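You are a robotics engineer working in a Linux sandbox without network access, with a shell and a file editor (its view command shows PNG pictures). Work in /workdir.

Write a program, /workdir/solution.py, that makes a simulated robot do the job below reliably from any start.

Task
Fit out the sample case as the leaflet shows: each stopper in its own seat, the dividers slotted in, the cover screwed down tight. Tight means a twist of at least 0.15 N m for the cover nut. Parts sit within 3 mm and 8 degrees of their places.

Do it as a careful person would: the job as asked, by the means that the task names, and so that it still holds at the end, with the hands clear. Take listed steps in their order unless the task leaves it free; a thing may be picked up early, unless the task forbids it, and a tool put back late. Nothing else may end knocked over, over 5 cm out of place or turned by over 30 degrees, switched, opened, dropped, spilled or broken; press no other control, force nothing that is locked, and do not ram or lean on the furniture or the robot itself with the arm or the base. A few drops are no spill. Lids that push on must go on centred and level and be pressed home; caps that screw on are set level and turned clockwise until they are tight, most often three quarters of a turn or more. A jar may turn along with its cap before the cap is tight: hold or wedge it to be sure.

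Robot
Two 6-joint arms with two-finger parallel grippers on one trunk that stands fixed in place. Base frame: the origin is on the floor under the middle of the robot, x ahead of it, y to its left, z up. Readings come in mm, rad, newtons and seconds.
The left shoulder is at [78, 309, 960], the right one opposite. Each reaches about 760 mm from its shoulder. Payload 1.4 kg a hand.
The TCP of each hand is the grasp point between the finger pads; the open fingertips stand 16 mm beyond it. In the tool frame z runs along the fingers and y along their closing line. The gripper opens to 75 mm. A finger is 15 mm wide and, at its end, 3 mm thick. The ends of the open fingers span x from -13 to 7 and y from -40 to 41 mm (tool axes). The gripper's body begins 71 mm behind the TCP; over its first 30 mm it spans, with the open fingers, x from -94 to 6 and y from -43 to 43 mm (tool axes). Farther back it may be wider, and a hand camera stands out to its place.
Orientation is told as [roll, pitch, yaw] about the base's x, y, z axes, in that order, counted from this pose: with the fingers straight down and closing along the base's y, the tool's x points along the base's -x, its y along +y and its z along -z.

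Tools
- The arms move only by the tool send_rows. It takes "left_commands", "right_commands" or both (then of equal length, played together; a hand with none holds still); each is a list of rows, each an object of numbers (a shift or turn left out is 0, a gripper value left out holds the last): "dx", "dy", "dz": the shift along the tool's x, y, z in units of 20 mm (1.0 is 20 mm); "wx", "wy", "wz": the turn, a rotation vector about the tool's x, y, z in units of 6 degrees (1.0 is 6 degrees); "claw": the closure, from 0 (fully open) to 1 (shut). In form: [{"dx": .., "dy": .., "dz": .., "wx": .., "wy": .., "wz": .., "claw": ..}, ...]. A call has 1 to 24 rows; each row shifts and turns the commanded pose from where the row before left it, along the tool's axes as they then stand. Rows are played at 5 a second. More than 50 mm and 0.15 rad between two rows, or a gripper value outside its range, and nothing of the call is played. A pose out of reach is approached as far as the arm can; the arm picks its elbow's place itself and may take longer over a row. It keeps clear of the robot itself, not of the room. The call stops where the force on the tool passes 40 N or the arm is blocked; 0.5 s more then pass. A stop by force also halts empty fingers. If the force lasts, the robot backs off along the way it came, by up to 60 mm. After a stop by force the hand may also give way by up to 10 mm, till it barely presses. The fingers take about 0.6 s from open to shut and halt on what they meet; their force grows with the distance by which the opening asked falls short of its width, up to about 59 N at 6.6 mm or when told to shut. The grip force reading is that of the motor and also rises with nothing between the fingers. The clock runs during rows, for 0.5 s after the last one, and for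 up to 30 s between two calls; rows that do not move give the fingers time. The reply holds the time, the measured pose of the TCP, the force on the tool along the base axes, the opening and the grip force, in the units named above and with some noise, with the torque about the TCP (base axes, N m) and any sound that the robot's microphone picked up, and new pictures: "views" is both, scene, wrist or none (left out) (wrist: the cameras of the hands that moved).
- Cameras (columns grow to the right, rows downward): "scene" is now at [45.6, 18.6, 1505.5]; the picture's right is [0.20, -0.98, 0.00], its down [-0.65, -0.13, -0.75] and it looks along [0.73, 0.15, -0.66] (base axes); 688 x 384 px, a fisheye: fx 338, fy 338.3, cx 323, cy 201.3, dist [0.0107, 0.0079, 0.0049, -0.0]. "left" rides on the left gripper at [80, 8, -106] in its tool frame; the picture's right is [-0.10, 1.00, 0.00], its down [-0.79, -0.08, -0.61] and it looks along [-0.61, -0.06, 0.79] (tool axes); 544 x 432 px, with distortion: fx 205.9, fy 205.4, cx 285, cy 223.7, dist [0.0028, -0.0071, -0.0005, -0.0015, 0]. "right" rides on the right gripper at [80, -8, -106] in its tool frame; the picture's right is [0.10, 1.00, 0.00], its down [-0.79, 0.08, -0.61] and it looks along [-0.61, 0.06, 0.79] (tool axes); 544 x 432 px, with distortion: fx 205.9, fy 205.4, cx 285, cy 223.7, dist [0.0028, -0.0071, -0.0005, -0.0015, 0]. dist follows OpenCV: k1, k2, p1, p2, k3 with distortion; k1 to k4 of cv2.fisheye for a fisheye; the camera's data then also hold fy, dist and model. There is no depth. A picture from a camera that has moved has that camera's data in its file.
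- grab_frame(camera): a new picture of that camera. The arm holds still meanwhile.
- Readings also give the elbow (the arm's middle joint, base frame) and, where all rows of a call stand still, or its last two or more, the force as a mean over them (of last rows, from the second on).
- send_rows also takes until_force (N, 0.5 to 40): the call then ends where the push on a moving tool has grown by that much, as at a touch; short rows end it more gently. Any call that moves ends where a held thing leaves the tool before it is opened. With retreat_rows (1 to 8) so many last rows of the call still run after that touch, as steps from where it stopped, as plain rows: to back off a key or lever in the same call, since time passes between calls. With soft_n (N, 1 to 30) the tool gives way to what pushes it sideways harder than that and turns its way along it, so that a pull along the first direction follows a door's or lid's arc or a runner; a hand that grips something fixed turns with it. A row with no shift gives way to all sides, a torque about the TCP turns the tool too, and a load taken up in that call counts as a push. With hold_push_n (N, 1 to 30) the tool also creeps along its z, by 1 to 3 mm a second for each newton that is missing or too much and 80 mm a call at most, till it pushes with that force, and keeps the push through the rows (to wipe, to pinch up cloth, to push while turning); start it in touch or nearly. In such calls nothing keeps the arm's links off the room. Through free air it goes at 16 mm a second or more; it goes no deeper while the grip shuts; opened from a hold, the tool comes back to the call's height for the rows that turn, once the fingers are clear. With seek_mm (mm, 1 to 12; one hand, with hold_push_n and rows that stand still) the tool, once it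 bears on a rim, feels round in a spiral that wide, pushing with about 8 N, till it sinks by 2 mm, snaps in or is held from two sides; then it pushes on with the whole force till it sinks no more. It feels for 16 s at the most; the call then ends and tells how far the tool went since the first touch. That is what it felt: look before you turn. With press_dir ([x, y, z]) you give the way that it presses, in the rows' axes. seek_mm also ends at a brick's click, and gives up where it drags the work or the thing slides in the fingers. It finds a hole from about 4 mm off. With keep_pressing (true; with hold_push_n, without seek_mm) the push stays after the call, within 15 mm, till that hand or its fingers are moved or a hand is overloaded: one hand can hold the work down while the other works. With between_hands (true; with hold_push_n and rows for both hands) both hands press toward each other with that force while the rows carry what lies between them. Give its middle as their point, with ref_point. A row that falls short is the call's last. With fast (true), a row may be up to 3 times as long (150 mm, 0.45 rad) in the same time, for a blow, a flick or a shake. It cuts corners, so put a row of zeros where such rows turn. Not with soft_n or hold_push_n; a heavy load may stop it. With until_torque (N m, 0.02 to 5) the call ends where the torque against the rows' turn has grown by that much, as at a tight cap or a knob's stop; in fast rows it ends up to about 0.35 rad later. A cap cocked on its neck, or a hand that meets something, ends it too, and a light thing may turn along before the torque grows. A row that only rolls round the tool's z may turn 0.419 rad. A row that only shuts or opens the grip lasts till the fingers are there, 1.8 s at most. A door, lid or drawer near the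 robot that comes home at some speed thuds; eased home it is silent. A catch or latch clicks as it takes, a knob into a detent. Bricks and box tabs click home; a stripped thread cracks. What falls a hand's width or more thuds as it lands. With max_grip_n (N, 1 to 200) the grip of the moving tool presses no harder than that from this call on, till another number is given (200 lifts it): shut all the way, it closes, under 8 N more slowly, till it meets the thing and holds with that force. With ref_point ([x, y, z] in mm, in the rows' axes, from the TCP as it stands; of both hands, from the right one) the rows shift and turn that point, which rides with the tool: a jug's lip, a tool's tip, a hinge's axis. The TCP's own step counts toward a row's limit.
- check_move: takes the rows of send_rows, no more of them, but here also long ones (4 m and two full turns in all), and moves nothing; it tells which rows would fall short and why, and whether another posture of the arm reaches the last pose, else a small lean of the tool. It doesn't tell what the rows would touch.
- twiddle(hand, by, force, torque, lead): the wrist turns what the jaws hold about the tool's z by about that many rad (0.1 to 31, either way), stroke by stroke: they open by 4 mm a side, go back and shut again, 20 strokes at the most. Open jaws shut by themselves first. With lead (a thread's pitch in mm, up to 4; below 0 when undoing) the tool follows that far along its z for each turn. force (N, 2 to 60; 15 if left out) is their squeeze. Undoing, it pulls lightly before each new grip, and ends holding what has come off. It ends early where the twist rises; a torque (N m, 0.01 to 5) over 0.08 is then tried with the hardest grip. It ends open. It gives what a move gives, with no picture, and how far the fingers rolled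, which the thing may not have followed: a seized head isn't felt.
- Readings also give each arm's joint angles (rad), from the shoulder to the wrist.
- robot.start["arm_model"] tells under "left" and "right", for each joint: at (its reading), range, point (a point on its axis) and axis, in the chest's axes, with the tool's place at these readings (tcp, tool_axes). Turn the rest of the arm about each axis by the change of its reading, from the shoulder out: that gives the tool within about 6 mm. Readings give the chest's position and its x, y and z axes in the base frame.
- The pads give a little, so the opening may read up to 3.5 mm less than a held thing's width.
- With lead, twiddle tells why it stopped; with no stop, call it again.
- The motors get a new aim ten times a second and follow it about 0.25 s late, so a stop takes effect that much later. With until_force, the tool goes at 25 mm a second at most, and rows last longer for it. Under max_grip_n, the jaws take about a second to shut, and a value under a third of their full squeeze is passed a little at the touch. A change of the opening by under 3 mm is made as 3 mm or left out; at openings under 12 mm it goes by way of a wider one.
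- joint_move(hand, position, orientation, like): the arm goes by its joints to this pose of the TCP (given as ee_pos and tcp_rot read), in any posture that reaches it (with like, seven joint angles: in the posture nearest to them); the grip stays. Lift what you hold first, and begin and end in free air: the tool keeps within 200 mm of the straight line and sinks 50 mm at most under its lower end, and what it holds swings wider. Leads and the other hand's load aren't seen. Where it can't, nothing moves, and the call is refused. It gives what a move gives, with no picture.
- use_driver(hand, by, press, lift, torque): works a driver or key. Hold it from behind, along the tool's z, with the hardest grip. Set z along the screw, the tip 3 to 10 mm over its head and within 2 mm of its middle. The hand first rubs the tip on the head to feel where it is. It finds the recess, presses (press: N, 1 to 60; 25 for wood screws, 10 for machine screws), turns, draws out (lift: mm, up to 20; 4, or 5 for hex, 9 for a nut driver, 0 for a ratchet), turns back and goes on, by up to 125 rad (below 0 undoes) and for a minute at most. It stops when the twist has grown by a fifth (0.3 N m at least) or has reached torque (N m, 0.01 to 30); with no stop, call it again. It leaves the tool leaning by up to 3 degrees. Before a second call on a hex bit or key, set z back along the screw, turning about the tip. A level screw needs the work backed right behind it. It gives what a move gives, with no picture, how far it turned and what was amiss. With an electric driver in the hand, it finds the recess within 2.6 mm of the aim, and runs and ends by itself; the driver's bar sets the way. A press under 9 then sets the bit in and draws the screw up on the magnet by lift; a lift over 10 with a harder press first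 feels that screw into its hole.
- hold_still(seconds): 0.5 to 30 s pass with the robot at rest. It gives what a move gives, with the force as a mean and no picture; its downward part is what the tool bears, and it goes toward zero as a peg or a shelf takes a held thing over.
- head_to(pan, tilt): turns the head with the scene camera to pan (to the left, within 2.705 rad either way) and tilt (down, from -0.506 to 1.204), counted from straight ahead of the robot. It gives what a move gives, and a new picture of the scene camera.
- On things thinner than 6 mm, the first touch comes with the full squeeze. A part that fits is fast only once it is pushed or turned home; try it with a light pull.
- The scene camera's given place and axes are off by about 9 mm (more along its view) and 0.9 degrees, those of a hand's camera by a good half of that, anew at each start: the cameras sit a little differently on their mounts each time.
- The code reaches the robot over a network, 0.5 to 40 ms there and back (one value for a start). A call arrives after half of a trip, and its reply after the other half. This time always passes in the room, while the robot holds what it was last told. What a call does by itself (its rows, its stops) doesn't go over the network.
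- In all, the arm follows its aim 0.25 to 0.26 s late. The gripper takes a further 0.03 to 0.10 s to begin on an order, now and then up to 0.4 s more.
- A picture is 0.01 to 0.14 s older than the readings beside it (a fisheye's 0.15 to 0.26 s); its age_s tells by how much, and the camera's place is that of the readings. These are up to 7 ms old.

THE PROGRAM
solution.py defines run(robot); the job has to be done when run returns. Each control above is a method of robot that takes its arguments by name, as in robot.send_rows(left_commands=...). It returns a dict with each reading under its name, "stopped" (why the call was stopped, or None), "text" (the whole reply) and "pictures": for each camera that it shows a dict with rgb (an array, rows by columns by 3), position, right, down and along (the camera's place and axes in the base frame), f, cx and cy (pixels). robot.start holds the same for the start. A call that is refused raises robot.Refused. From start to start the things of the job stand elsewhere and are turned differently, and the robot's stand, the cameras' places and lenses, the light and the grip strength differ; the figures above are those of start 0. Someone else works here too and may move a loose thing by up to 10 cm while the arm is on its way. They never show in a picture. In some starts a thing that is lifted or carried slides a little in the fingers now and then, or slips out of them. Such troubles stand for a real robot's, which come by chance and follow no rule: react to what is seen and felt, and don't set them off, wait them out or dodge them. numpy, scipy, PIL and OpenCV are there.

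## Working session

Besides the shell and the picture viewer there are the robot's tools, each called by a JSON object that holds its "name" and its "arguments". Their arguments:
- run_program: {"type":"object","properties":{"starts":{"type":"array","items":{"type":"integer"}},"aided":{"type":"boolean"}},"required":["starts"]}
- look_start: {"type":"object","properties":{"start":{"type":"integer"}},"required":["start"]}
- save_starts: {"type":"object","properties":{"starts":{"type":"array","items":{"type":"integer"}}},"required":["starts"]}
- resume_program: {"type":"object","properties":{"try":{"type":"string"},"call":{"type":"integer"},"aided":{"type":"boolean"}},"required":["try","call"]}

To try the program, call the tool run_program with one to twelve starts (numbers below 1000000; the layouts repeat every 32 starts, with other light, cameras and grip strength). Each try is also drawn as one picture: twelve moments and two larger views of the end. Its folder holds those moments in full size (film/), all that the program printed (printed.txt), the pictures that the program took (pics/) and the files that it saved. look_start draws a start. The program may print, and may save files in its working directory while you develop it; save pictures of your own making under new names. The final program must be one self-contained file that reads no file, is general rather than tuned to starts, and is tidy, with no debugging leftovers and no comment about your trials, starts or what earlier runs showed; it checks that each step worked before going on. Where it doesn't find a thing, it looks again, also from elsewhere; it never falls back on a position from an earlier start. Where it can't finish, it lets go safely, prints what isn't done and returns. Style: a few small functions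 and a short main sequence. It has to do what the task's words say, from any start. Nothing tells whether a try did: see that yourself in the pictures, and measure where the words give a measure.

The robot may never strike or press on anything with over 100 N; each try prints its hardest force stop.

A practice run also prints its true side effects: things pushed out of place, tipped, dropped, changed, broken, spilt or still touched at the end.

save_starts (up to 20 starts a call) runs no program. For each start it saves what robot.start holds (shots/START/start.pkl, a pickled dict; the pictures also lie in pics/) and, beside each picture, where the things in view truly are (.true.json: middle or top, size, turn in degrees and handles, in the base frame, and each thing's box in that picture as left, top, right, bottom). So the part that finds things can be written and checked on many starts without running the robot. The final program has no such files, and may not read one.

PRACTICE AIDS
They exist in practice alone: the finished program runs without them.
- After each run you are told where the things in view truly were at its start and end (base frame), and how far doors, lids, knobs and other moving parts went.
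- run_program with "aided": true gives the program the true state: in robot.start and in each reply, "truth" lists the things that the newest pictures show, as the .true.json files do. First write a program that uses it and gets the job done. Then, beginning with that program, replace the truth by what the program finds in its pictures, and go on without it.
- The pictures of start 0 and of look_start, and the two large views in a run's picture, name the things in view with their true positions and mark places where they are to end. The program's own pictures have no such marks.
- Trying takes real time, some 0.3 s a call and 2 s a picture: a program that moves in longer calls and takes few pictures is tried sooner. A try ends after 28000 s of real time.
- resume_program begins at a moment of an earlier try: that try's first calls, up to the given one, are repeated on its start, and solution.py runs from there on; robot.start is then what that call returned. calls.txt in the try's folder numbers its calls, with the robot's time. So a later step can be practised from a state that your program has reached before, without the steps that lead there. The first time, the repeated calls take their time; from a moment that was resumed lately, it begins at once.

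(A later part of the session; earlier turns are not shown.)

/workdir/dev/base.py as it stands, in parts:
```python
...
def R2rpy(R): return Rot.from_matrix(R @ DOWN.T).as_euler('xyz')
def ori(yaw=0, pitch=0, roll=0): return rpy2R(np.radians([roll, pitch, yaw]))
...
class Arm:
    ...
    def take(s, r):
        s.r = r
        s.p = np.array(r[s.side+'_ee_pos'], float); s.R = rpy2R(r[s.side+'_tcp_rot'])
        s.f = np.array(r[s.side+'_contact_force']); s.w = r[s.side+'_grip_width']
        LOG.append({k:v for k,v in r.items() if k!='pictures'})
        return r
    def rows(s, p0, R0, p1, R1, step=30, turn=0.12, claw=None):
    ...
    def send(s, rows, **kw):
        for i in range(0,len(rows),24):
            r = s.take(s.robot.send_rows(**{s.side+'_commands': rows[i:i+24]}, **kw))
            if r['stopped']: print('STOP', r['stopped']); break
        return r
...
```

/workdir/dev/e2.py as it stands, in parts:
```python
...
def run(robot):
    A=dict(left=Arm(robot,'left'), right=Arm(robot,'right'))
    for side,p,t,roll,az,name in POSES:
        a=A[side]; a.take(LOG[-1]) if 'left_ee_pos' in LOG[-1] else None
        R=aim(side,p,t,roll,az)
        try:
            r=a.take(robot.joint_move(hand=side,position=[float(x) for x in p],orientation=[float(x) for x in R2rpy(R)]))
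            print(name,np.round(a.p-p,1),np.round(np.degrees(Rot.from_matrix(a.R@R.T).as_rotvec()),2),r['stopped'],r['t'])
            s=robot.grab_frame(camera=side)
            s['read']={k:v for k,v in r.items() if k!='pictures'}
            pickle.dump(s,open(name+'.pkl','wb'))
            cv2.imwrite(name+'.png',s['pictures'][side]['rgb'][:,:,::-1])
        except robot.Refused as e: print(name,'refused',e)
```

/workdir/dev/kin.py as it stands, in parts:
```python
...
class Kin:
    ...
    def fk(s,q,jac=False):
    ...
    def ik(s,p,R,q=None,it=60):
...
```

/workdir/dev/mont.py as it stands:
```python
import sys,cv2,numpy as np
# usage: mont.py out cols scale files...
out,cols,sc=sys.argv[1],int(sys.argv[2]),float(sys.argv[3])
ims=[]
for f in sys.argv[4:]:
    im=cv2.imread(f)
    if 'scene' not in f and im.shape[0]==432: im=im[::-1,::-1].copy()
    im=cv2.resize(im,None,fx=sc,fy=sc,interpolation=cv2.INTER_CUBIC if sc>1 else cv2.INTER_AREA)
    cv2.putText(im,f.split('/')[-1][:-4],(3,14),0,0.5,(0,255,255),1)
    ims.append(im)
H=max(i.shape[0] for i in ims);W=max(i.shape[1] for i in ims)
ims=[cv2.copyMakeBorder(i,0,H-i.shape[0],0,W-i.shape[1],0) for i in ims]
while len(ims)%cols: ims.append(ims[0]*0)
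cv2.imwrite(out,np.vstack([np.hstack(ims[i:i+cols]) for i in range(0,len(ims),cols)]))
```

```bash
cd /workdir; cat $(ls -d runs/* | tail -1)/printed.txt | cut -c1-150 | sed 's/cmd \[[^]]*\]//' | head -70
```

```text
big t 3.1  err [-5.7  0.7  0.8] [0.46 0.33 0.98] f [-4.3  0.   0. ] [ 0.11  0.62  1.43  0.83  1.56 -0.01] None
hold t 3.9  err [-5.7  1.1  0.8] [0.41 0.32 0.51] f [-3.8 -0.9 -0.1] [ 0.11  0.62  1.43  0.83  1.56 -0.01] None
hold t 4.6  err [-5.7  1.1  0.8] [0.41 0.32 0.51] f [-4.  -1.3 -0.4] [ 0.11  0.62  1.43  0.83  1.56 -0.01] None
hold t 5.3  err [-5.7  1.1  0.8] [0.41 0.32 0.51] f [-2.9 -0.5 -0.7] [ 0.11  0.62  1.43  0.83  1.56 -0.01] None
hold t 6.0  err [-5.7  1.1  0.8] [0.41 0.32 0.51] f [-4.2 -0.4  1.2] [ 0.11  0.62  1.43  0.83  1.56 -0.01] None
ax0 +1 t 6.7  err [-4.5  1.   2.6] [ 0.5  -0.01  0.53] f [-4.  -1.4 -0.8] [ 0.11  0.62  1.42  0.83  1.56 -0.01] None
ax0 +1 t 7.5  err [-2.4  1.1  4.2] [ 0.34 -0.49  0.47] f [-3.8 -1.5 -0.5] [ 0.11  0.63  1.41  0.83  1.56 -0.01] None
ax0 +1 t 8.2  err [-0.5  1.2  4.6] [ 0.37 -0.78  0.41] f [-4.1 -0.4 -0.2] [ 0.11  0.63  1.4   0.83  1.56 -0.01] None
ax0 +1 t 8.9  err [0.  0.9 4.1] [ 0.38 -0.89  0.41] f [-3.7 -0.3 -1.2] [ 0.11  0.64  1.39  0.83  1.56 -0.01] None
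ax0 +1 t 9.6  err [0.  1.2 3.5] [ 0.38 -0.89  0.41] f [-4.2 -0.9  0. ] [ 0.11  0.64  1.39  0.84  1.56 -0.01] None
ax0 +1 t 10.3  err [-0.8  1.   4.1] [ 0.38 -0.89  0.41] f [-4.9 -1.  -0.3] [ 0.11  0.64  1.38  0.84  1.56 -0.01] None
ax0 -1 t 11.0  err [0.2 1.  4.1] [ 0.38 -0.89  0.41] f [-2.9 -1.5 -0.1] [ 0.11  0.64  1.38  0.84  1.56 -0.01] None
ax0 -1 t 11.8  err [1.2 0.8 4.2] [ 0.38 -0.89  0.41] f [-2.7  0.5 -0.2] [ 0.11  0.64  1.38  0.84  1.56 -0.01] None
ax0 -1 t 12.5  err [2.2 0.7 4.2] [ 0.38 -0.89  0.41] f [-1.   0.6  0.7] [ 0.11  0.64  1.38  0.84  1.56 -0.01] None
ax0 -1 t 13.2  err [3.2 0.7 4.2] [ 0.38 -0.89  0.41] f [-0.6  0.4  0.4] [ 0.11  0.64  1.38  0.84  1.56 -0.01] None
ax0 -1 t 13.9  err [4.1 1.1 4.3] [ 0.38 -0.89  0.41] f [ 2.7 -0.4  0.2] [ 0.11  0.64  1.38  0.84  1.56 -0.01] None
ax0 -1 t 14.6  err [3.3 0.3 2.7] [ 0.34 -0.55  0.41] f [1.6 1.5 0.2] [ 0.11  0.64  1.39  0.84  1.56 -0.01] None
ax0 -1 t 15.3  err [ 2.5 -0.1  1.1] [ 0.3  -0.15  0.3 ] f [ 2.5 -0.1  1.3] [ 0.11  0.64  1.4   0.84  1.56 -0.01] None
ax0 -1 t 16.2  err [ 0.8  0.2 -1.4] [0.24 0.31 0.41] f [2.7 0.7 0.8] [ 0.11  0.64  1.41  0.84  1.56 -0.01] None
ax0 -1 t 16.9  err [ 1.3 -0.1 -1.9] [0.23 0.42 0.41] f [ 3.  -0.2  0.6] [ 0.11  0.64  1.41  0.84  1.56 -0.01] None
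ax0 -1 t 17.6  err [-0.3  0.  -5.2] [0.18 0.82 0.41] f [ 2.9 -0.2 -0.1] [ 0.11  0.64  1.42  0.83  1.56 -0.01] None
ax0 +3 t 18.3  err [-2.9 -0.5 -5.1] [0.18 0.82 0.41] f [-0.2  0.8 -0.8] [ 0.11  0.64  1.42  0.83  1.56 -0.01] None
ax0 +3 t 19.0  err [-4.5 -0.5 -4.1] [0.22 0.53 0.29] f [-2.  -0.8 -0.2] [ 0.11  0.64  1.42  0.83  1.56 -0.01] None
ax0 -3 t 19.8  err [-1.5 -0.3 -3.9] [0.22 0.53 0.41] f [ 0.   0.  -0.1] [ 0.11  0.64  1.42  0.83  1.56 -0.01] None
ax0 -3 t 20.5  err [-0.7  0.1 -5.4] [0.18 0.82 0.35] f [ 3.   0.2 -0.5] [ 0.11  0.64  1.42  0.83  1.56 -0.01] None
ax0 +10 t 21.2  err [-2.   0.   2.1] [ 0.35 -0.66  0.3 ] f [-2.5 -0.8 -0.3] [ 0.11  0.64  1.39  0.83  1.56 -0.01] None
ax0 -10 t 22.0  err [-0.1  0.3 -4.8] [0.2  0.7  0.41] f [ 2.5  0.3 -0.6] [ 0.11  0.64  1.42  0.83  1.56 -0.01] None
ax1 +1 t 22.7  err [-0.8 -0.3 -5.3] [0.17 0.93 0.46] f [2.8 0.2 0.4] [ 0.11  0.64  1.42  0.83  1.56 -0.01] None
ax1 +1 t 23.4  err [-0.8 -1.1 -5.3] [0.17 0.93 0.46] f [3.4 0.2 0.8] [ 0.11  0.64  1.42  0.83  1.56 -0.01] None
ax1 +1 t 24.2  err [-0.8 -2.  -5.3] [0.17 0.93 0.41] f [ 2.9 -0.9  0.4] [ 0.11  0.64  1.42  0.83  1.56 -0.  ] None
ax1 +1 t 24.9  err [-0.7 -2.5 -5.3] [0.17 0.93 0.29] f [ 3.3 -0.6  0.9] [ 0.12  0.64  1.42  0.83  1.57 -0.  ] None
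ax1 +1 t 25.6  err [-1.1 -3.1 -5.4] [0.17 0.93 0.29] f [ 3.1 -0.4  0.3] [0.12 0.64 1.42 0.83 1.57 0.  ] None
ax1 +1 t 26.3  err [-1.1 -3.3 -5.3] [0.17 0.93 0.29] f [ 2.8 -0.3  0.4] [0.12 0.64 1.42 0.83 1.57 0.  ] None
ax1 -1 t 27.0  err [-1.1 -2.4 -5.3] [0.17 0.93 0.29] f [ 2.7 -0.6 -0.7] [0.12 0.64 1.42 0.83 1.57 0.  ] None
ax1 -1 t 27.8  err [-1.  -1.5 -5.3] [0.17 0.93 0.29] f [ 2.4 -0.5  0.2] [0.12 0.64 1.42 0.83 1.57 0.  ] None
ax1 -1 t 28.5  err [-1.  -0.8 -5.3] [0.17 0.93 0.18] f [ 1.4 -0.2  0. ] [0.12 0.64 1.42 0.83 1.57 0.  ] None
ax1 -1 t 29.2  err [-1.7 -0.1 -6.2] [0.16 1.04 0.18] f [ 4.3  0.2 -0.1] [0.12 0.64 1.43 0.83 1.57 0.  ] None
ax1 -1 t 29.9  err [-1.8  0.7 -6.3] [0.16 1.04 0.18] f [ 2.8  0.4 -0.1] [0.12 0.64 1.43 0.83 1.57 0.  ] None
ax1 -1 t 30.6  err [-1.7  1.2 -6.2] [0.16 1.04 0.12] f [ 3.2  1.  -0.7] [0.12 0.64 1.43 0.83 1.57 0.  ] None
ax1 -1 t 31.4  err [-1.6  1.9 -6.2] [0.16 1.04 0.12] f [ 2.3 -0.7  0.3] [0.11 0.64 1.43 0.83 1.57 0.  ] None
ax1 -1 t 32.1  err [-1.5  2.3 -6.2] [0.16 1.04 0.01] f [ 2.5  0.4 -0.9] [0.11 0.64 1.43 0.83 1.57 0.  ] None
ax1 -1 t 32.8  err [-2.1  3.1 -7.2] [0.15 1.1  0.01] f [ 4.7  0.6 -0.1] [0.11 0.64 1.43 0.83 1.57 0.  ] None
ax1 -1 t 33.5  err [-2.1  3.7 -7.2] [0.15 1.1  0.01] f [ 3.1  1.3 -0.4] [0.11 0.64 1.43 0.83 1.57 0.  ] None
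ax1 +3 t 34.2  err [-2.1  0.8 -7.2] [0.15 1.1  0.01] f [4.  0.  0.5] [0.11 0.64 1.43 0.83 1.57 0.  ] None
ax1 +3 t 35.0  err [-2.2 -0.6 -6.8] [0.15 1.1  0.18] f [ 2.6  0.4 -0.7] [0.12 0.64 1.43 0.83 1.57 0.  ] None
ax1 -3 t 35.7  err [-2.1  1.3 -7. ] [0.15 1.1  0.01] f [ 2.6 -0.3  0. ] [0.11 0.64 1.43 0.83 1.57 0.  ] None
ax1 -3 t 36.4  err [-2.   3.6 -7.1] [0.15 1.1  0.01] f [ 2.8  0.4 -0.4] [0.11 0.64 1.43 0.83 1.57 0.  ] None
ax1 +10 t 37.1  err [-2.4 -3.9 -7.3] [0.15 1.1  0.18] f [-0.3  0.2 -0.8] [0.12 0.64 1.43 0.83 1.57 0.  ] None
ax1 -10 t 37.8  err [-2.1  3.8 -7.1] [ 0.16  1.1  -0.05] f [ 2.8  1.3 -0.2] [0.11 0.64 1.43 0.83 1.57 0.  ] None
ax2 +1 t 38.5  err [-2.   3.4 -8.1] [ 0.16  1.1  -0.05] f [1.1 0.9 0.1] [0.11 0.64 1.43 0.83 1.57 0.  ] None
ax2 +1 t 39.2  err [-2.   3.5 -9.1] [ 0.16  1.1  -0.05] f [ 1.6  1.2 -1.2] [0.11 0.64 1.43 0.83 1.57 0.  ] None
ax2 +1 t 40.0  err [ -2.    3.5 -10.1] [ 0.16  1.1  -0.05] f [ 1.9  0.1 -1.3] [0.11 0.64 1.43 0.83 1.57 0.  ] None
ax2 +1 t 40.7  err [ -2.    3.5 -11.1] [ 0.16  1.1  -0.05] f [ 1.3  1.2 -0.6] [0.11 0.64 1.43 0.83 1.57 0.  ] None
ax2 +1 t 41.4  err [ -2.2   3.5 -12. ] [ 0.16  1.1  -0.05] f [ 1.3  0.1 -1.4] [0.11 0.64 1.43 0.83 1.57 0.  ] None
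ax2 +1 t 42.1  err [ -3.4   3.2 -13.1] [0.12 1.44 0.  ] f [-0.4  0.6 -1.8] [0.11 0.64 1.43 0.83 1.57 0.  ] None
ax2 -1 t 42.9  err [ -3.5   3.2 -12.1] [0.12 1.44 0.  ] f [ 0.1 -0.1 -1.2] [0.11 0.64 1.43 0.83 1.57 0.  ] None
ax2 -1 t 43.6  err [ -3.5   3.2 -11.1] [0.12 1.44 0.  ] f [ 0.6  0.6 -1.2] [0.11 0.64 1.43 0.83 1.57 0.  ] None
ax2 -1 t 44.3  err [ -3.4   3.2 -10.2] [0.12 1.44 0.  ] f [ 0.6  0.7 -0.4] [0.11 0.64 1.43 0.83 1.57 0.  ] None
ax2 -1 t 45.0  err [-3.4  3.2 -9.2] [0.12 1.44 0.  ] f [ 1.6  1.4 -0.3] [0.11 0.64 1.43 0.83 1.57 0.  ] None
ax2 -1 t 45.7  err [-3.4  3.2 -8.3] [0.12 1.44 0.  ] f [1.7 1.1 0.1] [0.11 0.64 1.43 0.83 1.57 0.  ] None
ax2 -1 t 46.4  err [-3.2  3.2 -7.3] [0.12 1.44 0.  ] f [1.3 1.2 0.4] [0.11 0.64 1.43 0.83 1.57 0.  ] None
ax2 -1 t 47.2  err [-2.   3.2 -6.2] [0.15 1.1  0.01] f [ 2.1  0.3 -0.2] [0.11 0.64 1.43 0.83 1.57 0.  ] None
ax2 -1 t 47.9  err [-1.5  3.5 -5. ] [0.16 1.04 0.01] f [ 2.8 -0.3 -0.3] [0.11 0.64 1.43 0.83 1.57 0.  ] None
ax2 -1 t 48.6  err [-0.7  3.5 -4.1] [0.19 0.82 0.01] f [3.3 0.9 1.4] [0.11 0.64 1.43 0.82 1.57 0.  ] None
ax2 -1 t 49.3  err [-0.7  3.6 -3.8] [0.2  0.7  0.01] f [ 3.   0.8 -0.1] [0.11 0.64 1.43 0.82 1.57 0.  ] None
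ax2 +3 t 50.0  err [-0.7  3.6 -6.8] [0.2  0.7  0.01] f [3.4 0.8 0. ] [0.11 0.64 1.43 0.82 1.57 0.  ] None
ax2 +3 t 50.8  err [-0.7  3.6 -9.6] [0.2  0.7  0.01] f [ 1.7 -0.3 -0.8] [0.11 0.64 1.43 0.82 1.57 0.  ] None
ax2 -3 t 51.5  err [-0.6  2.8 -6.7] [ 0.2   0.7  -0.11] f [2.2 0.6 0.3] [0.11 0.64 1.43 0.82 1.57 0.  ] None
ax2 -3 t 52.2  err [-0.7  2.8 -3.9] [ 0.19  0.82 -0.11] f [3.3 0.7 0.5] [0.11 0.64 1.43 0.82 1.57 0.  ] None
ax2 +10 t 52.9  err [ -2.4   2.7 -13.7] [ 0.16  1.1  -0.11] f [ 1.5  0.6 -1.4] [0.11 0.64 1.43 0.83 1.57 0.  ] None
```

```bash
cd /workdir
cat > dev/e4.py <<'EOF'
np.set_printoptions(suppress=True,precision=3,linewidth=200)
def aim(side, p, tilt, roll=0, az=None):
    b=np.array([60,300 if side=='left' else -300])
    if az is None: az=np.degrees(np.arctan2(p[1]-b[1],p[0]-b[0]))
    return ori(az,-tilt)@Rot.from_euler('z',-roll,degrees=True).as_matrix()
IDX=[0,1,3,4,5,6]
def run(robot):
    rng=np.random.default_rng(0); D=[]
    for side,sg in (('right',-1),('left',1)):
        a=Arm(robot,side); K=Kin(robot.start,side)
        for p,t,roll in (([470,sg*330,880],5,0),([560,sg*120,890],30,0),([700,sg*330,900],50,90*-sg),([470,sg*330,900],5,90*-sg)):
            p=np.array(p,float); cR=aim(side,p,t,roll); cp=p
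            q0,_=K.ik(p,cR,it=200)
            r=a.take(robot.joint_move(hand=side,position=list(map(float,p)),orientation=list(map(float,R2rpy(cR)))))
            r=a.send([{}]*2)
            qc=q0
            for i in range(30):
                qb=np.array(r[side+'_joint angles'])[IDX]
                if i%3==0: qn=q0+rng.uniform(-1,1,6)*[.05,.04,.05,.06,.06,.06]
                else: qn=qc+np.sign(qc-qb)*rng.uniform(0,1,6)*(0.012 if i%3==1 else 0.004)
                p1,R1=K.fk(qn)
                r=a.send(a.rows(cp,cR,p1,R1,step=25,turn=.1)); cp,cR,qc=p1,R1,qn
                q1=np.array(r[side+'_joint angles'])[IDX]; pp=a.p.copy(); RR=a.R.copy()
                r=a.send([{}]); q2=np.array(r[side+'_joint angles'])[IDX]
                D.append(dict(side=side,p=p,i=i,qc=qn,qb=qb,q1=q1,q2=q2,pp=a.p,RR=a.R,f=a.f,m=r[side+'_moment'],fk=K.fk(q2)[0]-a.p))
    pickle.dump(D,open('D.pkl','wb'))
EOF
(cat dev/base.py; sed -n '4,$p' dev/kin.py; cat dev/e4.py) > solution.py
```

```text
(no output)
```

{"name": "run_program", "arguments": {"starts": [0,5], "aided": true}}

```text
start 0: the program ran to its end; ended at 378 s after 496 calls; force stops 0; side effects: none; picture: runs/007_start0/film.png
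truly, at the start (base frame, mm): sample case middle [582.0, 12.0, 770.0], turned -90.0 degrees; long wine cork middle [457.0, -399.0, 760.0], turned -95.0 degrees; natural wine cork middle [470.0, -246.0, 760.0], turned -95.0 degrees; fat sparkling cork middle [452.0, -450.0, 763.0], turned -95.0 degrees; dark granule cork middle [465.0, -297.0, 759.0], turned -95.0 degrees; short wine cork middle [461.0, -348.0, 759.0], turned -95.0 degrees; plastic-top stopper middle [533.0, -354.0, 764.0], turned -95.0 degrees; wood-top stopper middle [524.0, -456.0, 765.0], turned -95.0 degrees; jar bung middle [542.0, -253.0, 760.0], turned -95.0 degrees; metal-top stopper middle [537.0, -303.0, 764.0], turned -95.0 degrees; tapered flask cork middle [528.0, -405.0, 764.0], turned -95.0 degrees; long divider middle [705.0, -27.0, 766.0], turned -88.0 degrees; short divider middle [642.0, -307.0, 766.0], turned -118.0 degrees; short divider middle [673.0, -324.0, 766.0], turned -118.0 degrees; short divider middle [705.0, -341.0, 766.0], turned -118.0 degrees; short divider middle [737.0, -358.0, 766.0], turned -118.0 degrees
truly, at the end (base frame, mm): sample case middle [582.0, 12.0, 770.0], turned -90.0 degrees; long wine cork middle [457.0, -399.0, 760.0], turned -95.0 degrees; natural wine cork middle [470.0, -246.0, 760.0], turned -95.0 degrees; fat sparkling cork middle [452.0, -450.0, 763.0], turned -95.0 degrees; dark granule cork middle [465.0, -297.0, 759.0], turned -95.0 degrees; short wine cork middle [461.0, -348.0, 759.0], turned -95.0 degrees; plastic-top stopper middle [533.0, -354.0, 764.0], turned -95.0 degrees; wood-top stopper middle [524.0, -456.0, 765.0], turned -95.0 degrees; jar bung middle [542.0, -253.0, 760.0], turned -95.0 degrees; metal-top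 stopper middle [537.0, -303.0, 764.0], turned -95.0 degrees; tapered flask cork middle [528.0, -405.0, 764.0], turned -95.0 degrees; long divider middle [705.0, -27.0, 766.0], turned -88.0 degrees; short divider middle [642.0, -307.0, 766.0], turned -118.0 degrees; short divider middle [673.0, -324.0, 766.0], turned -118.0 degrees; short divider middle [705.0, -341.0, 766.0], turned -118.0 degrees; short divider middle [737.0, -358.0, 766.0], turned -118.0 degrees

start 5: the program ran to its end; ended at 379 s after 496 calls; force stops 0; side effects: none; picture: runs/007_start5/film.png
truly, at the start (base frame, mm): sample case middle [601.0, 17.0, 770.0], turned -88.0 degrees; long wine cork middle [480.0, -358.0, 760.0], turned -94.0 degrees; natural wine cork middle [491.0, -206.0, 760.0], turned -94.0 degrees; fat sparkling cork middle [476.0, -409.0, 763.0], turned -94.0 degrees; dark granule cork middle [487.0, -257.0, 759.0], turned -94.0 degrees; short wine cork middle [484.0, -308.0, 759.0], turned -94.0 degrees; plastic-top stopper middle [555.0, -313.0, 764.0], turned -94.0 degrees; wood-top stopper middle [548.0, -415.0, 765.0], turned -94.0 degrees; jar bung middle [563.0, -211.0, 760.0], turned -94.0 degrees; metal-top stopper middle [559.0, -262.0, 764.0], turned -94.0 degrees; tapered flask cork middle [552.0, -364.0, 764.0], turned -94.0 degrees; long divider middle [740.0, 25.0, 766.0], turned -98.0 degrees; short divider middle [670.0, -311.0, 766.0], turned -57.0 degrees; short divider middle [701.0, -291.0, 766.0], turned -57.0 degrees; short divider middle [731.0, -272.0, 766.0], turned -57.0 degrees; short divider middle [761.0, -252.0, 766.0], turned -57.0 degrees
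truly, at the end (base frame, mm): sample case middle [601.0, 17.0, 770.0], turned -88.0 degrees; long wine cork middle [480.0, -358.0, 760.0], turned -94.0 degrees; natural wine cork middle [491.0, -206.0, 760.0], turned -94.0 degrees; fat sparkling cork middle [476.0, -409.0, 763.0], turned -94.0 degrees; dark granule cork middle [487.0, -257.0, 759.0], turned -94.0 degrees; short wine cork middle [484.0, -308.0, 759.0], turned -94.0 degrees; plastic-top stopper middle [555.0, -313.0, 764.0], turned -94.0 degrees; wood-top stopper middle [548.0, -415.0, 765.0], turned -94.0 degrees; jar bung middle [563.0, -211.0, 760.0], turned -94.0 degrees; metal-top stopper middle [559.0, -262.0, 764.0], turned -94.0 degrees; tapered flask cork middle [552.0, -364.0, 764.0], turned -94.0 degrees; long divider middle [740.0, 25.0, 766.0], turned -98.0 degrees; short divider middle [670.0, -311.0, 766.0], turned -57.0 degrees; short divider middle [701.0, -291.0, 766.0], turned -57.0 degrees; short divider middle [731.0, -272.0, 766.0], turned -57.0 degrees; short divider middle [761.0, -252.0, 766.0], turned -57.0 degrees
```

```bash
cd /workdir; cat > tmp/an.py <<'EOF'
import pickle,numpy as np
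np.set_printoptions(suppress=True,precision=1,linewidth=200)
for run in ['007_start0','007_start5']:
    D=pickle.load(open(f'runs/{run}/D.pkl','rb'))
    print(run,'fk err',np.std([d['fk'] for d in D],0),np.mean([d['fk'] for d in D],0))
    for g in range(8):
        G=D[g*30:g*30+30]
        s=''
        for j in range(6):
            for sg in (1,-1):
                l=[1000*(d['qc'][j]-d['q2'][j]) for d in G if sg*(d['q2'][j]-d['qb'][j])>0.0015]
                s+='%5.1f~%3.1f '%(np.mean(l),np.std(l)) if l else '   -      '
            s+='|'
        print(G[0]['side'][0],G[0]['p'][0],s)
    print('creep',1000*np.std([d['q2']-d['q1'] for d in D],0))
D=pickle.load(open(f'runs/007_start0/D.pkl','rb'))
for d in D[30:48]: print(d['i'],1000*(d['q2']-d['qb']),1000*(d['qc']-d['q1']),1000*(d['qc']-d['q2']))
EOF
python3 tmp/an.py
```

```text
007_start0 fk err [0.2 0.3 0.4] [ 0.1 -0.1  0. ]
r 470.0   6.1~2.3  -5.3~2.5 | 19.1~4.1 -16.9~2.6 |  9.3~4.8 -19.1~7.8 |  7.6~4.8  -6.9~3.1 |  7.3~7.7  -7.9~1.9 | 11.2~2.0  -9.5~2.1 |
r 560.0   3.5~3.6  -5.8~2.8 | 16.8~7.0 -12.0~21.0 | 11.1~3.7  -5.9~4.0 |  5.8~3.5 -10.3~3.4 |  8.6~2.4  -8.8~2.3 |  9.4~1.1 -10.0~2.2 |
r 700.0   5.5~2.4  -5.1~2.6 | 15.8~13.8 -10.7~14.4 |  9.4~6.4 -16.4~11.1 | 11.3~4.5 -11.6~3.8 |  8.2~6.2  -6.0~2.7 | 10.7~2.2  -8.8~2.3 |
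r 470.0   7.5~2.3  -4.1~5.3 |  9.8~6.7 -21.6~7.0 |  8.2~3.9 -12.3~5.7 |  7.8~3.9  -6.9~6.0 | 10.1~2.3  -7.7~2.3 |  9.4~5.3  -7.0~2.6 |
l 470.0   4.5~1.8  -4.3~1.3 | 18.7~4.8 -20.1~10.0 |  6.8~6.6 -12.9~4.6 |  5.5~3.2  -6.2~3.7 |  8.5~2.3  -7.9~2.0 |  7.8~2.6  -7.1~2.3 |
l 560.0   3.8~1.2  -3.9~3.8 | 13.0~4.9 -26.2~7.6 |  9.8~5.4  -9.5~3.4 |  9.8~6.7 -13.5~4.6 |  8.6~3.0  -7.4~2.2 |  6.4~1.5  -8.2~2.6 |
l 700.0   3.7~2.7  -3.0~1.7 | 15.7~7.4 -23.2~11.5 | 10.2~8.0  -8.3~10.4 | 12.8~7.4 -20.5~5.5 | 11.2~2.3  -5.7~2.2 |  7.6~2.3  -7.0~1.4 |
l 470.0   3.8~2.4  -2.8~3.2 | 15.7~3.3 -22.5~2.8 |  9.4~9.0 -13.2~2.8 |  5.3~2.8 -12.6~2.2 | 11.7~2.1  -7.2~2.4 |  6.9~5.1  -7.9~2.3 |
creep [0.9 1.5 1.5 3.5 3.4 3.4]
007_start5 fk err [0.2 0.4 0.4] [0.1 0.1 0. ]
r 470.0   3.7~2.3  -4.2~2.1 | 18.6~3.9 -10.7~15.6 |  1.4~6.5 -13.0~6.1 |  7.2~4.0  -8.8~6.8 | 10.0~4.0  -9.1~2.0 |  9.4~1.4  -9.7~2.2 |
r 560.0   2.8~3.0  -4.2~2.2 | 19.9~7.2 -16.6~17.8 |  9.1~5.6 -10.6~4.6 | 11.1~3.9 -11.5~4.9 |  6.6~4.9  -8.4~3.4 |  8.8~4.6  -9.6~3.1 |
r 700.0   2.9~2.3  -3.9~1.9 | 22.3~1.6 -10.6~18.7 | 11.3~4.4 -18.0~2.9 | 14.8~3.9 -14.5~2.7 |  7.4~4.6  -7.5~2.8 |  8.9~2.5 -10.6~2.0 |
r 470.0   1.8~3.2  -3.8~2.3 |  9.9~8.8 -20.6~5.8 |  9.3~3.3 -11.5~3.8 |  8.3~3.8  -8.5~3.4 |  9.6~2.6  -8.2~2.4 |  7.2~6.7  -9.7~2.5 |
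l 470.0   5.7~1.9  -4.6~3.4 | 15.5~14.1 -26.9~0.6 | 11.7~2.5  -9.6~3.1 |  9.2~3.4  -9.3~7.3 | 10.5~3.4 -12.0~2.0 | 11.2~3.0  -9.7~1.5 |
l 560.0   5.6~1.9  -2.2~2.1 | 23.0~1.9 -29.4~2.7 |  8.4~2.2 -14.3~3.5 |  7.9~11.2 -11.2~3.5 |  8.3~5.5 -10.4~2.4 |  9.4~5.4 -10.7~2.2 |
l 700.0   5.7~2.8  -4.9~2.1 | 22.4~1.8 -33.3~0.7 | 10.3~5.6 -12.9~4.0 | 11.7~9.9 -16.6~3.5 | 12.5~2.2 -10.1~3.4 |  9.7~2.8 -10.3~2.8 |
l 470.0   6.6~2.4  -3.0~3.2 | 17.0~2.6 -20.0~13.0 |  9.1~6.3  -8.5~9.5 |  4.5~5.1 -15.1~3.1 | 13.4~2.6 -11.7~1.7 |  8.9~3.2 -10.4~1.6 |
creep [0.8 1.4 1.6 3.4 3.2 3. ]
0 [ 30.  -2. -30.   0.  23. -38.] [  4.9   2.4 -10.7   4.5  13.7 -13.8] [  4.9   2.4 -10.7   4.5   9.7 -11.8]
1 [ 3.  0.  0.  0.  1. -5.] [  7.6  13.4 -17.4  11.5  11.  -13.1] [  6.6  13.4 -17.4  11.5  11.  -13.1]
2 [ 0.  0.  0.  0.  2. -5.] [  8.7  13.7 -21.4  13.7   9.  -11.2] [  8.7  13.7 -21.4  13.7   9.  -11.2]
3 [  7.   4.   0. -40.   0.   0.] [  6.6  25.9   7.1 -20.4   1.6   1.6] [  6.6  25.9   7.1 -13.4   1.6   1.6]
4 [ 6. 10.  9. -1.  0.  1.] [  7.6  23.1  13.7 -13.3   7.6   9.5] [  7.6  23.1   9.7 -13.3   7.6   9.5]
5 [0. 0. 0. 0. 0. 0.] [  8.3  24.6   9.9 -16.2   8.   11.1] [  8.3  24.6   9.9 -16.2   8.   11.1]
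6 [-6.  0. 47. 47. 24. -1.] [-3.8  6.5 14.4 12.   9.8 -6.5] [-3.8  6.5 10.4 10.   6.8 -6.5]
7 [-1.  0.  3. 14.  6. -2.] [-3.7  7.3 17.9  5.6  8.7 -6.5] [-3.7  7.3 17.9  3.6  6.7 -6.5]
8 [ 0.  0. 12.  0.  0. -4.] [-6.4  8.6  8.7  5.5  8.8 -5.6] [-6.4  8.6  8.7  5.5  8.8 -5.6]
9 [-81.   2. -73.   0. -40.  93.] [ -1.9  13.   -3.1   1.1 -17.4  25.8] [  0.1  13.   -3.1   1.1 -10.4   9.8]
10 [ 2.  0.  0.  0. -9.  7.] [  0.3  24.5 -12.7   6.9 -11.2  15.1] [  0.3  24.5 -12.7   6.9 -11.2  10.1]
11 [ 2.  9.  0.  1. -2.  0.] [  0.9  19.2 -13.    9.2 -10.7  11.4] [  0.9  19.2 -13.    9.2 -10.7  11.4]
12 [ 87.  -2.  16. -36.  40. -94.] [  1.2  22.2   9.7 -17.2  16.2 -21.4] [ -0.8  22.2   9.7 -10.2   7.2 -11.4]
13 [-3. 14. 14. -9.  4. -6.] [-6.3 22.6  5.3 -5.  12.8 -8.1] [-6.3 17.6  5.3 -5.  12.8 -8.1]
14 [0. 0. 0. 0. 3. 0.] [-7.7 19.3  7.5 -5.5 13.4 -8.1] [-7.7 19.3  7.5 -5.5 11.4 -8.1]
15 [-16.   3. -28.  24.  -3.  93.] [ -6.7  10.8 -10.9  13.6  -3.5  20. ] [ -6.7  10.8 -10.9   8.6  -3.5   9. ]
16 [ -9.   2. -21.  16.  -4.   9.] [-7.9 15.9 -3.7  7.2 -7.6 11.1] [-7.9 13.9 -1.7  4.2 -5.6  9.1]
17 [-3.  0.  0.  0.  0.  1.] [-10.5  15.8  -5.1   7.1  -6.8  11.1] [-8.5 15.8 -5.1  7.1 -6.8 11.1]
```

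```bash
cd /workdir && cat > dev/e5.py <<'EOF'
np.set_printoptions(suppress=True,precision=1,linewidth=200)
def aim(side, p, tilt, roll=0, az=None):
    b=np.array([60,300 if side=='left' else -300])
    if az is None: az=np.degrees(np.arctan2(p[1]-b[1],p[0]-b[0]))
    return ori(az,-tilt)@Rot.from_euler('z',-roll,degrees=True).as_matrix()
def run(robot):
    a=Arm(robot,'right')
    cp,cR=a.p.copy(),a.R.copy()
    def jm(p,R):
        nonlocal cp,cR
        cp,cR=np.array(p,float),R
        a.take(robot.joint_move(hand='right',position=list(map(float,p)),orientation=list(map(float,R2rpy(R)))))
    def mv(p,R=None,hold=1,tag='',step=20,claw=None,**kw):
        nonlocal cp,cR
        R=cR if R is None else R
        r=a.send(a.rows(cp,cR,np.array(p,float),R,step=step,claw=claw)+[{}]*hold,**kw); cp,cR=np.array(p,float),R
        print(tag,'cmd',cp,'at',a.p,'f',a.f,r['stopped'],[l for l in r['text'].split('\n') if 'reach' in l or 'sound' in l])
    def truth(*names):
        r=robot.grab_frame(camera='scene')
        print([(t['centre'],t['yaw'],t['tilt']) for t in r['truth'] if any(n in t['name'] for n in names)])
    robot.head_to(pan=-0.2,tilt=0.85)
    # short rack: push on the nearest divider's face
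    n=np.array([np.cos(np.radians(-28)),np.sin(np.radians(-28)),0]); c=np.array([642,-307,768.])
    jm([500,-300,900],aim('right',c,35,90))
    mv(c-45*n+[0,0,60],claw=1.0)
    mv(c-45*n+[0,0,-8],tag='low')
    robot.grab_frame(camera='right')
    for d in (-25,-15,-5,5,15):
        mv(c+d*n+[0,0,-8],tag=f'push {d}'); truth('short div')
    robot.grab_frame(camera='right')
    mv(c-45*n+[0,0,-8]); mv(c-45*n+[0,0,90]); truth('short div')
    # long rack
    c=np.array([710,-168,768.]); n=np.array([1.,0,0])
    mv(c-40*n+[0,-10,90],aim('right',c,45,90))
    mv(c-40*n+[0,-5,-5],tag='low'); robot.grab_frame(camera='right')
    for d in (-25,-15,-5,5,12):
        mv(c+d*n+[0,0,-5],tag=f'push {d}'); truth('long div','case')
    robot.grab_frame(camera='right')
    mv(c-40*n+[0,-5,-5]); mv(c-40*n+[0,-5,100]); truth('long div','case')
    # case: push its right end wall towards +y
    c=np.array([582,-154,765.]); n=np.array([0,1.,0])
    mv(c-35*n+[0,0,100],aim('right',c,15,90)); mv(c-35*n+[0,0,-8])
    for d in (-15,-5,5,15,25,35):
        mv(c+d*n+[0,0,-8],tag=f'push {d}'); truth('case')
    mv(c-35*n+[0,0,-8]); mv(c-35*n+[0,0,100])
    # tray: finger tip on the table in front of it
    c=np.array([440,-350,755.]); n=np.array([1.,0,0])
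    mv([405,-345,860],aim('right',c,0,0)); mv([405,-345,735],tag='low'); robot.grab_frame(camera='right')
    for d in (-25,-15,-5,5):
        mv([440+d,-345,735],tag=f'push {d}'); truth('bung','fat')
    robot.grab_frame(camera='right')
    mv([405,-345,735]); mv([405,-345,860])
EOF
(cat dev/base.py; sed -n '4,$p' dev/kin.py; cat dev/e5.py) > solution.py
```

```text
(no output)
```

{"name": "run_program", "arguments": {"starts": [0], "aided": true}}

```text
start 0: the program ran to its end; ended at 52 s after 66 calls; force stops 0; side effects: none; picture: runs/008_start0/film.png
truly, at the start (base frame, mm): sample case middle [582.0, 12.0, 770.0], turned -90.0 degrees; long wine cork middle [457.0, -399.0, 760.0], turned -95.0 degrees; natural wine cork middle [470.0, -246.0, 760.0], turned -95.0 degrees; fat sparkling cork middle [452.0, -450.0, 763.0], turned -95.0 degrees; dark granule cork middle [465.0, -297.0, 759.0], turned -95.0 degrees; short wine cork middle [461.0, -348.0, 759.0], turned -95.0 degrees; plastic-top stopper middle [533.0, -354.0, 764.0], turned -95.0 degrees; wood-top stopper middle [524.0, -456.0, 765.0], turned -95.0 degrees; jar bung middle [542.0, -253.0, 760.0], turned -95.0 degrees; metal-top stopper middle [537.0, -303.0, 764.0], turned -95.0 degrees; tapered flask cork middle [528.0, -405.0, 764.0], turned -95.0 degrees; long divider middle [705.0, -27.0, 766.0], turned -88.0 degrees; short divider middle [642.0, -307.0, 766.0], turned -118.0 degrees; short divider middle [673.0, -324.0, 766.0], turned -118.0 degrees; short divider middle [705.0, -341.0, 766.0], turned -118.0 degrees; short divider middle [737.0, -358.0, 766.0], turned -118.0 degrees
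truly, at the end (base frame, mm): sample case middle [568.0, 58.0, 770.0], turned -93.0 degrees; long wine cork middle [457.0, -399.0, 760.0], turned -95.0 degrees; natural wine cork middle [470.0, -246.0, 760.0], turned -95.0 degrees; fat sparkling cork middle [452.0, -450.0, 763.0], turned -95.0 degrees; dark granule cork middle [465.0, -297.0, 759.0], turned -95.0 degrees; short wine cork middle [461.0, -348.0, 759.0], turned -95.0 degrees; plastic-top stopper middle [533.0, -354.0, 764.0], turned -95.0 degrees; wood-top stopper middle [524.0, -456.0, 765.0], turned -95.0 degrees; jar bung middle [542.0, -253.0, 760.0], turned -95.0 degrees; metal-top stopper middle [537.0, -303.0, 764.0], turned -95.0 degrees; tapered flask cork middle [528.0, -405.0, 764.0], turned -95.0 degrees; long divider middle [712.0, -27.0, 766.0], turned -80.0 degrees; short divider middle [653.0, -315.0, 767.0], turned -118.0 degrees; short divider middle [684.0, -331.0, 766.0], turned -118.0 degrees; short divider middle [716.0, -348.0, 766.0], turned -118.0 degrees; short divider middle [748.0, -365.0, 766.0], turned -118.0 degrees
7.0], -80.0, 7), ([581.0, 321.0, 753.0], -17.0, 0)]
 cmd [ 670. -173.  763.] at [ 682.9 -172.2  775.6] f [4.1 1.3 1.8] None []
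 cmd [ 670. -173.  868.] at [ 668.9 -176.6  849.5] f [-0.7 -0.4 -1.3] None []
[([568.0, 6.0, 770.0], -95.0, 0), ([712.0, -27.0, 766.0], -80.0, 0), ([581.0, 321.0, 753.0], -17.0, 0)]
 cmd [ 582. -189.  865.] at [ 582.3 -193.5  858.4] f [-2.6 -1.1 -0.2] None []
 cmd [ 582. -189.  757.] at [ 585.1 -192.   769.1] f [-0.8 -0.1  0.3] None []
push -15 cmd [ 582. -169.  757.] at [ 586.  -180.1  771.1] f [-4.3 -3.1  3.7] None []
[([568.0, 16.0, 770.0], -94.0, 0), ([581.0, 321.0, 753.0], -17.0, 0)]
push -5 cmd [ 582. -159.  757.] at [ 588.3 -170.3  771.2] f [-3.5 -3.7  1.4] None []
[([568.0, 25.0, 770.0], -94.0, 0), ([581.0, 321.0, 753.0], -17.0, 0)]
push 5 cmd [ 582. -149.  757.] at [ 589.7 -160.   771.6] f [-4.3 -4.1  3.2] None []
[([569.0, 36.0, 770.0], -93.0, 0), ([581.0, 321.0, 753.0], -17.0, 0)]
push 15 cmd [ 582. -139.  757.] at [ 589.2 -152.4  772. ] f [-4.2 -4.3  2.6] None []
[([568.0, 43.0, 770.0], -93.0, 0), ([581.0, 321.0, 753.0], -17.0, 0)]
push 25 cmd [ 582. -129.  757.] at [ 589.1 -138.8  772.2] f [-5.1 -3.4  2.3] None []
[([568.0, 56.0, 770.0], -93.0, 0), ([581.0, 321.0, 753.0], -16.0, 0)]
push 35 cmd [ 582. -119.  757.] at [ 588.8 -135.1  773.8] f [-4.7 -4.3  3.6] None []
[([568.0, 58.0, 770.0], -93.0, 0), ([581.0, 322.0, 753.0], -16.0, 0)]
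 cmd [ 582. -189.  757.] at [ 581.8 -176.9  754.2] f [2.6 1.7 1.9] None []
 cmd [ 582. -189.  865.] at [ 575.6 -185.7  849.7] f [ 0.   0.1 -1.3] None []
 cmd [ 405. -345.  860.] at [ 406.1 -346.3  854.4] f [ 3.6 -0.1 -0.5] None []
low cmd [ 405. -345.  735.] at [ 403.7 -345.9  754.1] f [-1.9  0.9  9.8] None []
push -25 cmd [ 415. -345.  735.] at [ 404.6 -345.2  754.1] f [-4.2  0.  10.3] None []
[([452.0, -450.0, 763.0], -95.0, 90), ([542.0, -253.0, 760.0], -95.0, 0)]
push -15 cmd [ 425. -345.  735.] at [ 405.1 -344.9  754.7] f [-4.7  1.  10.1] None []
[([452.0, -450.0, 763.0], -95.0, 90), ([542.0, -253.0, 760.0], -95.0, 0)]
push -5 cmd [ 435. -345.  735.] at [ 406.  -344.4  754.9] f [-6.1 -0.4  9.7] None []
[([452.0, -450.0, 763.0], -95.0, 90), ([542.0, -253.0, 760.0], -95.0, 0)]
push 5 cmd [ 445. -345.  735.] at [ 407.1 -344.5  755.2] f [-8.2  0.3  9.3] None []
[([452.0, -450.0, 763.0], -95.0, 90), ([542.0, -253.0, 760.0], -95.0, 0)]
 cmd [ 405. -345.  735.] at [ 404.  -346.2  754.1] f [ 0.9  0.1 12.1] None []
 cmd [ 405. -345.  860.] at [ 400.4 -344.1  851. ] f [ 0.3  0.8 -1.1] None []
```

```bash
cd /workdir; cat $(ls -d runs/* | tail -1)/printed.txt | cut -c1-200 | head -32
```

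```text
 cmd [ 602.3 -285.9  828. ] at [ 594.4 -283.2  828.4] f [-2.9 -1.1 -0.7] None []
low cmd [ 602.3 -285.9  760. ] at [ 602.6 -282.1  765.3] f [-0.2  0.4  1.9] None []
push -25 cmd [ 619.9 -295.3  760. ] at [ 621.5 -293.2  769. ] f [-3.2  0.   0.8] None []
[([642.0, -307.0, 766.0], -118.0, 0), ([673.0, -324.0, 766.0], -118.0, 0), ([705.0, -341.0, 766.0], -118.0, 0), ([737.0, -358.0, 766.0], -118.0, 0)]
push -15 cmd [ 628.8 -300.   760. ] at [ 628.4 -297.4  767.8] f [-3.8  0.2  0.8] None []
[([642.0, -307.0, 766.0], -118.0, 0), ([673.0, -324.0, 766.0], -118.0, 0), ([705.0, -341.0, 766.0], -118.0, 0), ([737.0, -358.0, 766.0], -118.0, 0)]
push -5 cmd [ 637.6 -304.7  760. ] at [ 635.8 -300.   766.3] f [-3.7 -0.1  1.3] None []
[([645.0, -308.0, 767.0], -118.0, 4), ([675.0, -325.0, 767.0], -118.0, 1), ([707.0, -342.0, 767.0], -118.0, 1), ([738.0, -359.0, 767.0], -118.0, 1)]
push 5 cmd [ 646.4 -309.3  760. ] at [ 642.4 -302.1  765. ] f [-4.8  0.4  0.8] None []
[([650.0, -310.0, 767.0], -119.0, 0), ([681.0, -328.0, 766.0], -119.0, 0), ([713.0, -345.0, 766.0], -119.0, 0), ([744.0, -362.0, 766.0], -119.0, 0)]
push 15 cmd [ 655.2 -314.   760. ] at [ 653.4 -307.6  766.3] f [-4.1  0.   1.4] None []
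[([662.0, -316.0, 767.0], -120.0, 0), ([692.0, -333.0, 766.0], -119.0, 0), ([723.0, -351.0, 766.0], -119.0, 0), ([755.0, -369.0, 766.0], -119.0, 0)]
 cmd [ 602.3 -285.9  760. ] at [ 603.2 -289.   751.5] f [ 2.8  0.1 -0.5] None []
 cmd [ 602.3 -285.9  858. ] at [ 599.2 -289.9  843.4] f [-0.5 -0.8 -1.6] None []
[([653.0, -315.0, 767.0], -118.0, 0), ([684.0, -331.0, 766.0], -118.0, 0), ([716.0, -348.0, 766.0], -118.0, 0), ([748.0, -365.0, 766.0], -118.0, 0)]
 cmd [ 670. -178.  858.] at [ 665.4 -184.7  862.5] f [-5.2 -1.1  0.8] None []
low cmd [ 670. -173.  763.] at [ 679.  -173.1  786.6] f [-0.2 -1.4  1.8] None []
push -25 cmd [ 685. -168.  763.] at [ 688.8 -169.9  777.5] f [-3.7 -2.2  2. ] None []
[([582.0, 12.0, 770.0], -90.0, 0), ([705.0, -27.0, 766.0], -88.0, 0), ([581.0, 321.0, 753.0], -17.0, 0)]
push -15 cmd [ 695. -168.  763.] at [ 696.8 -168.3  775.7] f [-4.4 -1.3  1.3] None []
[([582.0, 12.0, 770.0], -90.0, 0), ([706.0, -27.0, 767.0], -88.0, 3), ([581.0, 321.0, 753.0], -17.0, 0)]
push -5 cmd [ 705. -168.  763.] at [ 706.3 -167.5  775.8] f [-5.5 -1.2  1.4] None []
[([582.0, 12.0, 770.0], -90.0, 0), ([709.0, -27.0, 767.0], -85.0, 5), ([581.0, 321.0, 753.0], -17.0, 0)]
push 5 cmd [ 715. -168.  763.] at [ 718.3 -165.1  778.9] f [-6.4 -0.8  1.4] None []
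[([586.0, 12.0, 770.0], -89.0, 0), ([712.0, -27.0, 767.0], -82.0, 6), ([581.0, 321.0, 753.0], -17.0, 0)]
push 12 cmd [ 722. -168.  763.] at [ 724.3 -163.5  780.7] f [-7.2 -1.5  2.9] None []
[([588.0, 12.0, 770.0], -88.0, 0), ([714.0, -27.0, 767.0], -80.0, 7), ([581.0, 321.0, 753.0], -17.0, 0)]
 cmd [ 670. -173.  763.] at [ 682.9 -172.2  775.6] f [4.1 1.3 1.8] None []
 cmd [ 670. -173.  868.] at [ 668.9 -176.6  849.5] f [-0.7 -0.4 -1.3] None []
[([568.0, 6.0, 770.0], -95.0, 0), ([712.0, -27.0, 766.0], -80.0, 0), ([581.0, 321.0, 753.0], -17.0, 0)]
 cmd [ 582. -189.  865.] at [ 582.3 -193.5  858.4] f [-2.6 -1.1 -0.2] None []
 cmd [ 582. -189.  757.] at [ 585.1 -192.   769.1] f [-0.8 -0.1  0.3] None []
```

```bash
cd /workdir
cat > dev/vis.py <<'EOF'
import numpy as np, cv2
def project(pic, P, pos=None, A=None):
    pos = pic['position'] if pos is None else pos
    A = np.array([pic['right'],pic['down'],pic['along']]) if A is None else A
    c=(np.asarray(P,float)-pos)@A.T
    z=np.maximum(c[...,2],1e-3); x,y=c[...,0]/z,c[...,1]/z; d=pic['dist']; r2=x*x+y*y
    if pic['model']=='fisheye':
        r=np.sqrt(r2)+1e-9; t=np.arctan(r); s=t*(1+d[0]*t**2+d[1]*t**4+d[2]*t**6+d[3]*t**8)/r
        x,y=x*s,y*s
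    else:
        r2=np.minimum(r2,4); k=1+d[0]*r2+d[1]*r2**2+d[4]*r2**3
        x,y=x*k+2*d[2]*x*y+d[3]*(r2+2*x*x), y*k+d[2]*(r2+2*y*y)+2*d[3]*x*y
    return np.stack([pic['f']*x+pic['cx'],pic['fy']*y+pic['cy']],-1)
def topview(pic,z,xr,yr,s=1.0,**kw):
    xs=np.arange(xr[1],xr[0],-1/s); ys=np.arange(yr[1],yr[0],-1/s)
    X,Y=np.meshgrid(xs,ys,indexing='ij')
    uv=project(pic,np.stack([X,Y,0*X+z],-1),**kw).astype(np.float32)
    return cv2.remap(pic['rgb'],uv[...,0],uv[...,1],cv2.INTER_CUBIC)
EOF
cat > tmp/tv.py <<'EOF'
import sys; sys.path.insert(0,'dev')
from vis import *; import pickle
ims=[]
for s in [0,2,3,4,5,7,8,13,14,17,19,20,23,25,26,31]:
    d=pickle.load(open(f'shots/{s}/start.pkl','rb'))
    k=0.42
    im=topview(d['pictures']['scene'],745,(330,900),(-600,600),k)[:,:,::-1].copy()
    for x in range(400,900,100): cv2.line(im,(0,int((900-x)*k)),(im.shape[1],int((900-x)*k)),(255,255,0),1)
    cv2.putText(im,str(s),(3,14),0,0.5,(0,255,255),1)
    ims.append(im)
cv2.imwrite('tmp/a.png',np.vstack([np.hstack(ims[i:i+4]) for i in range(0,16,4)]))
EOF
python3 tmp/tv.py
```

```text
(no output)
```

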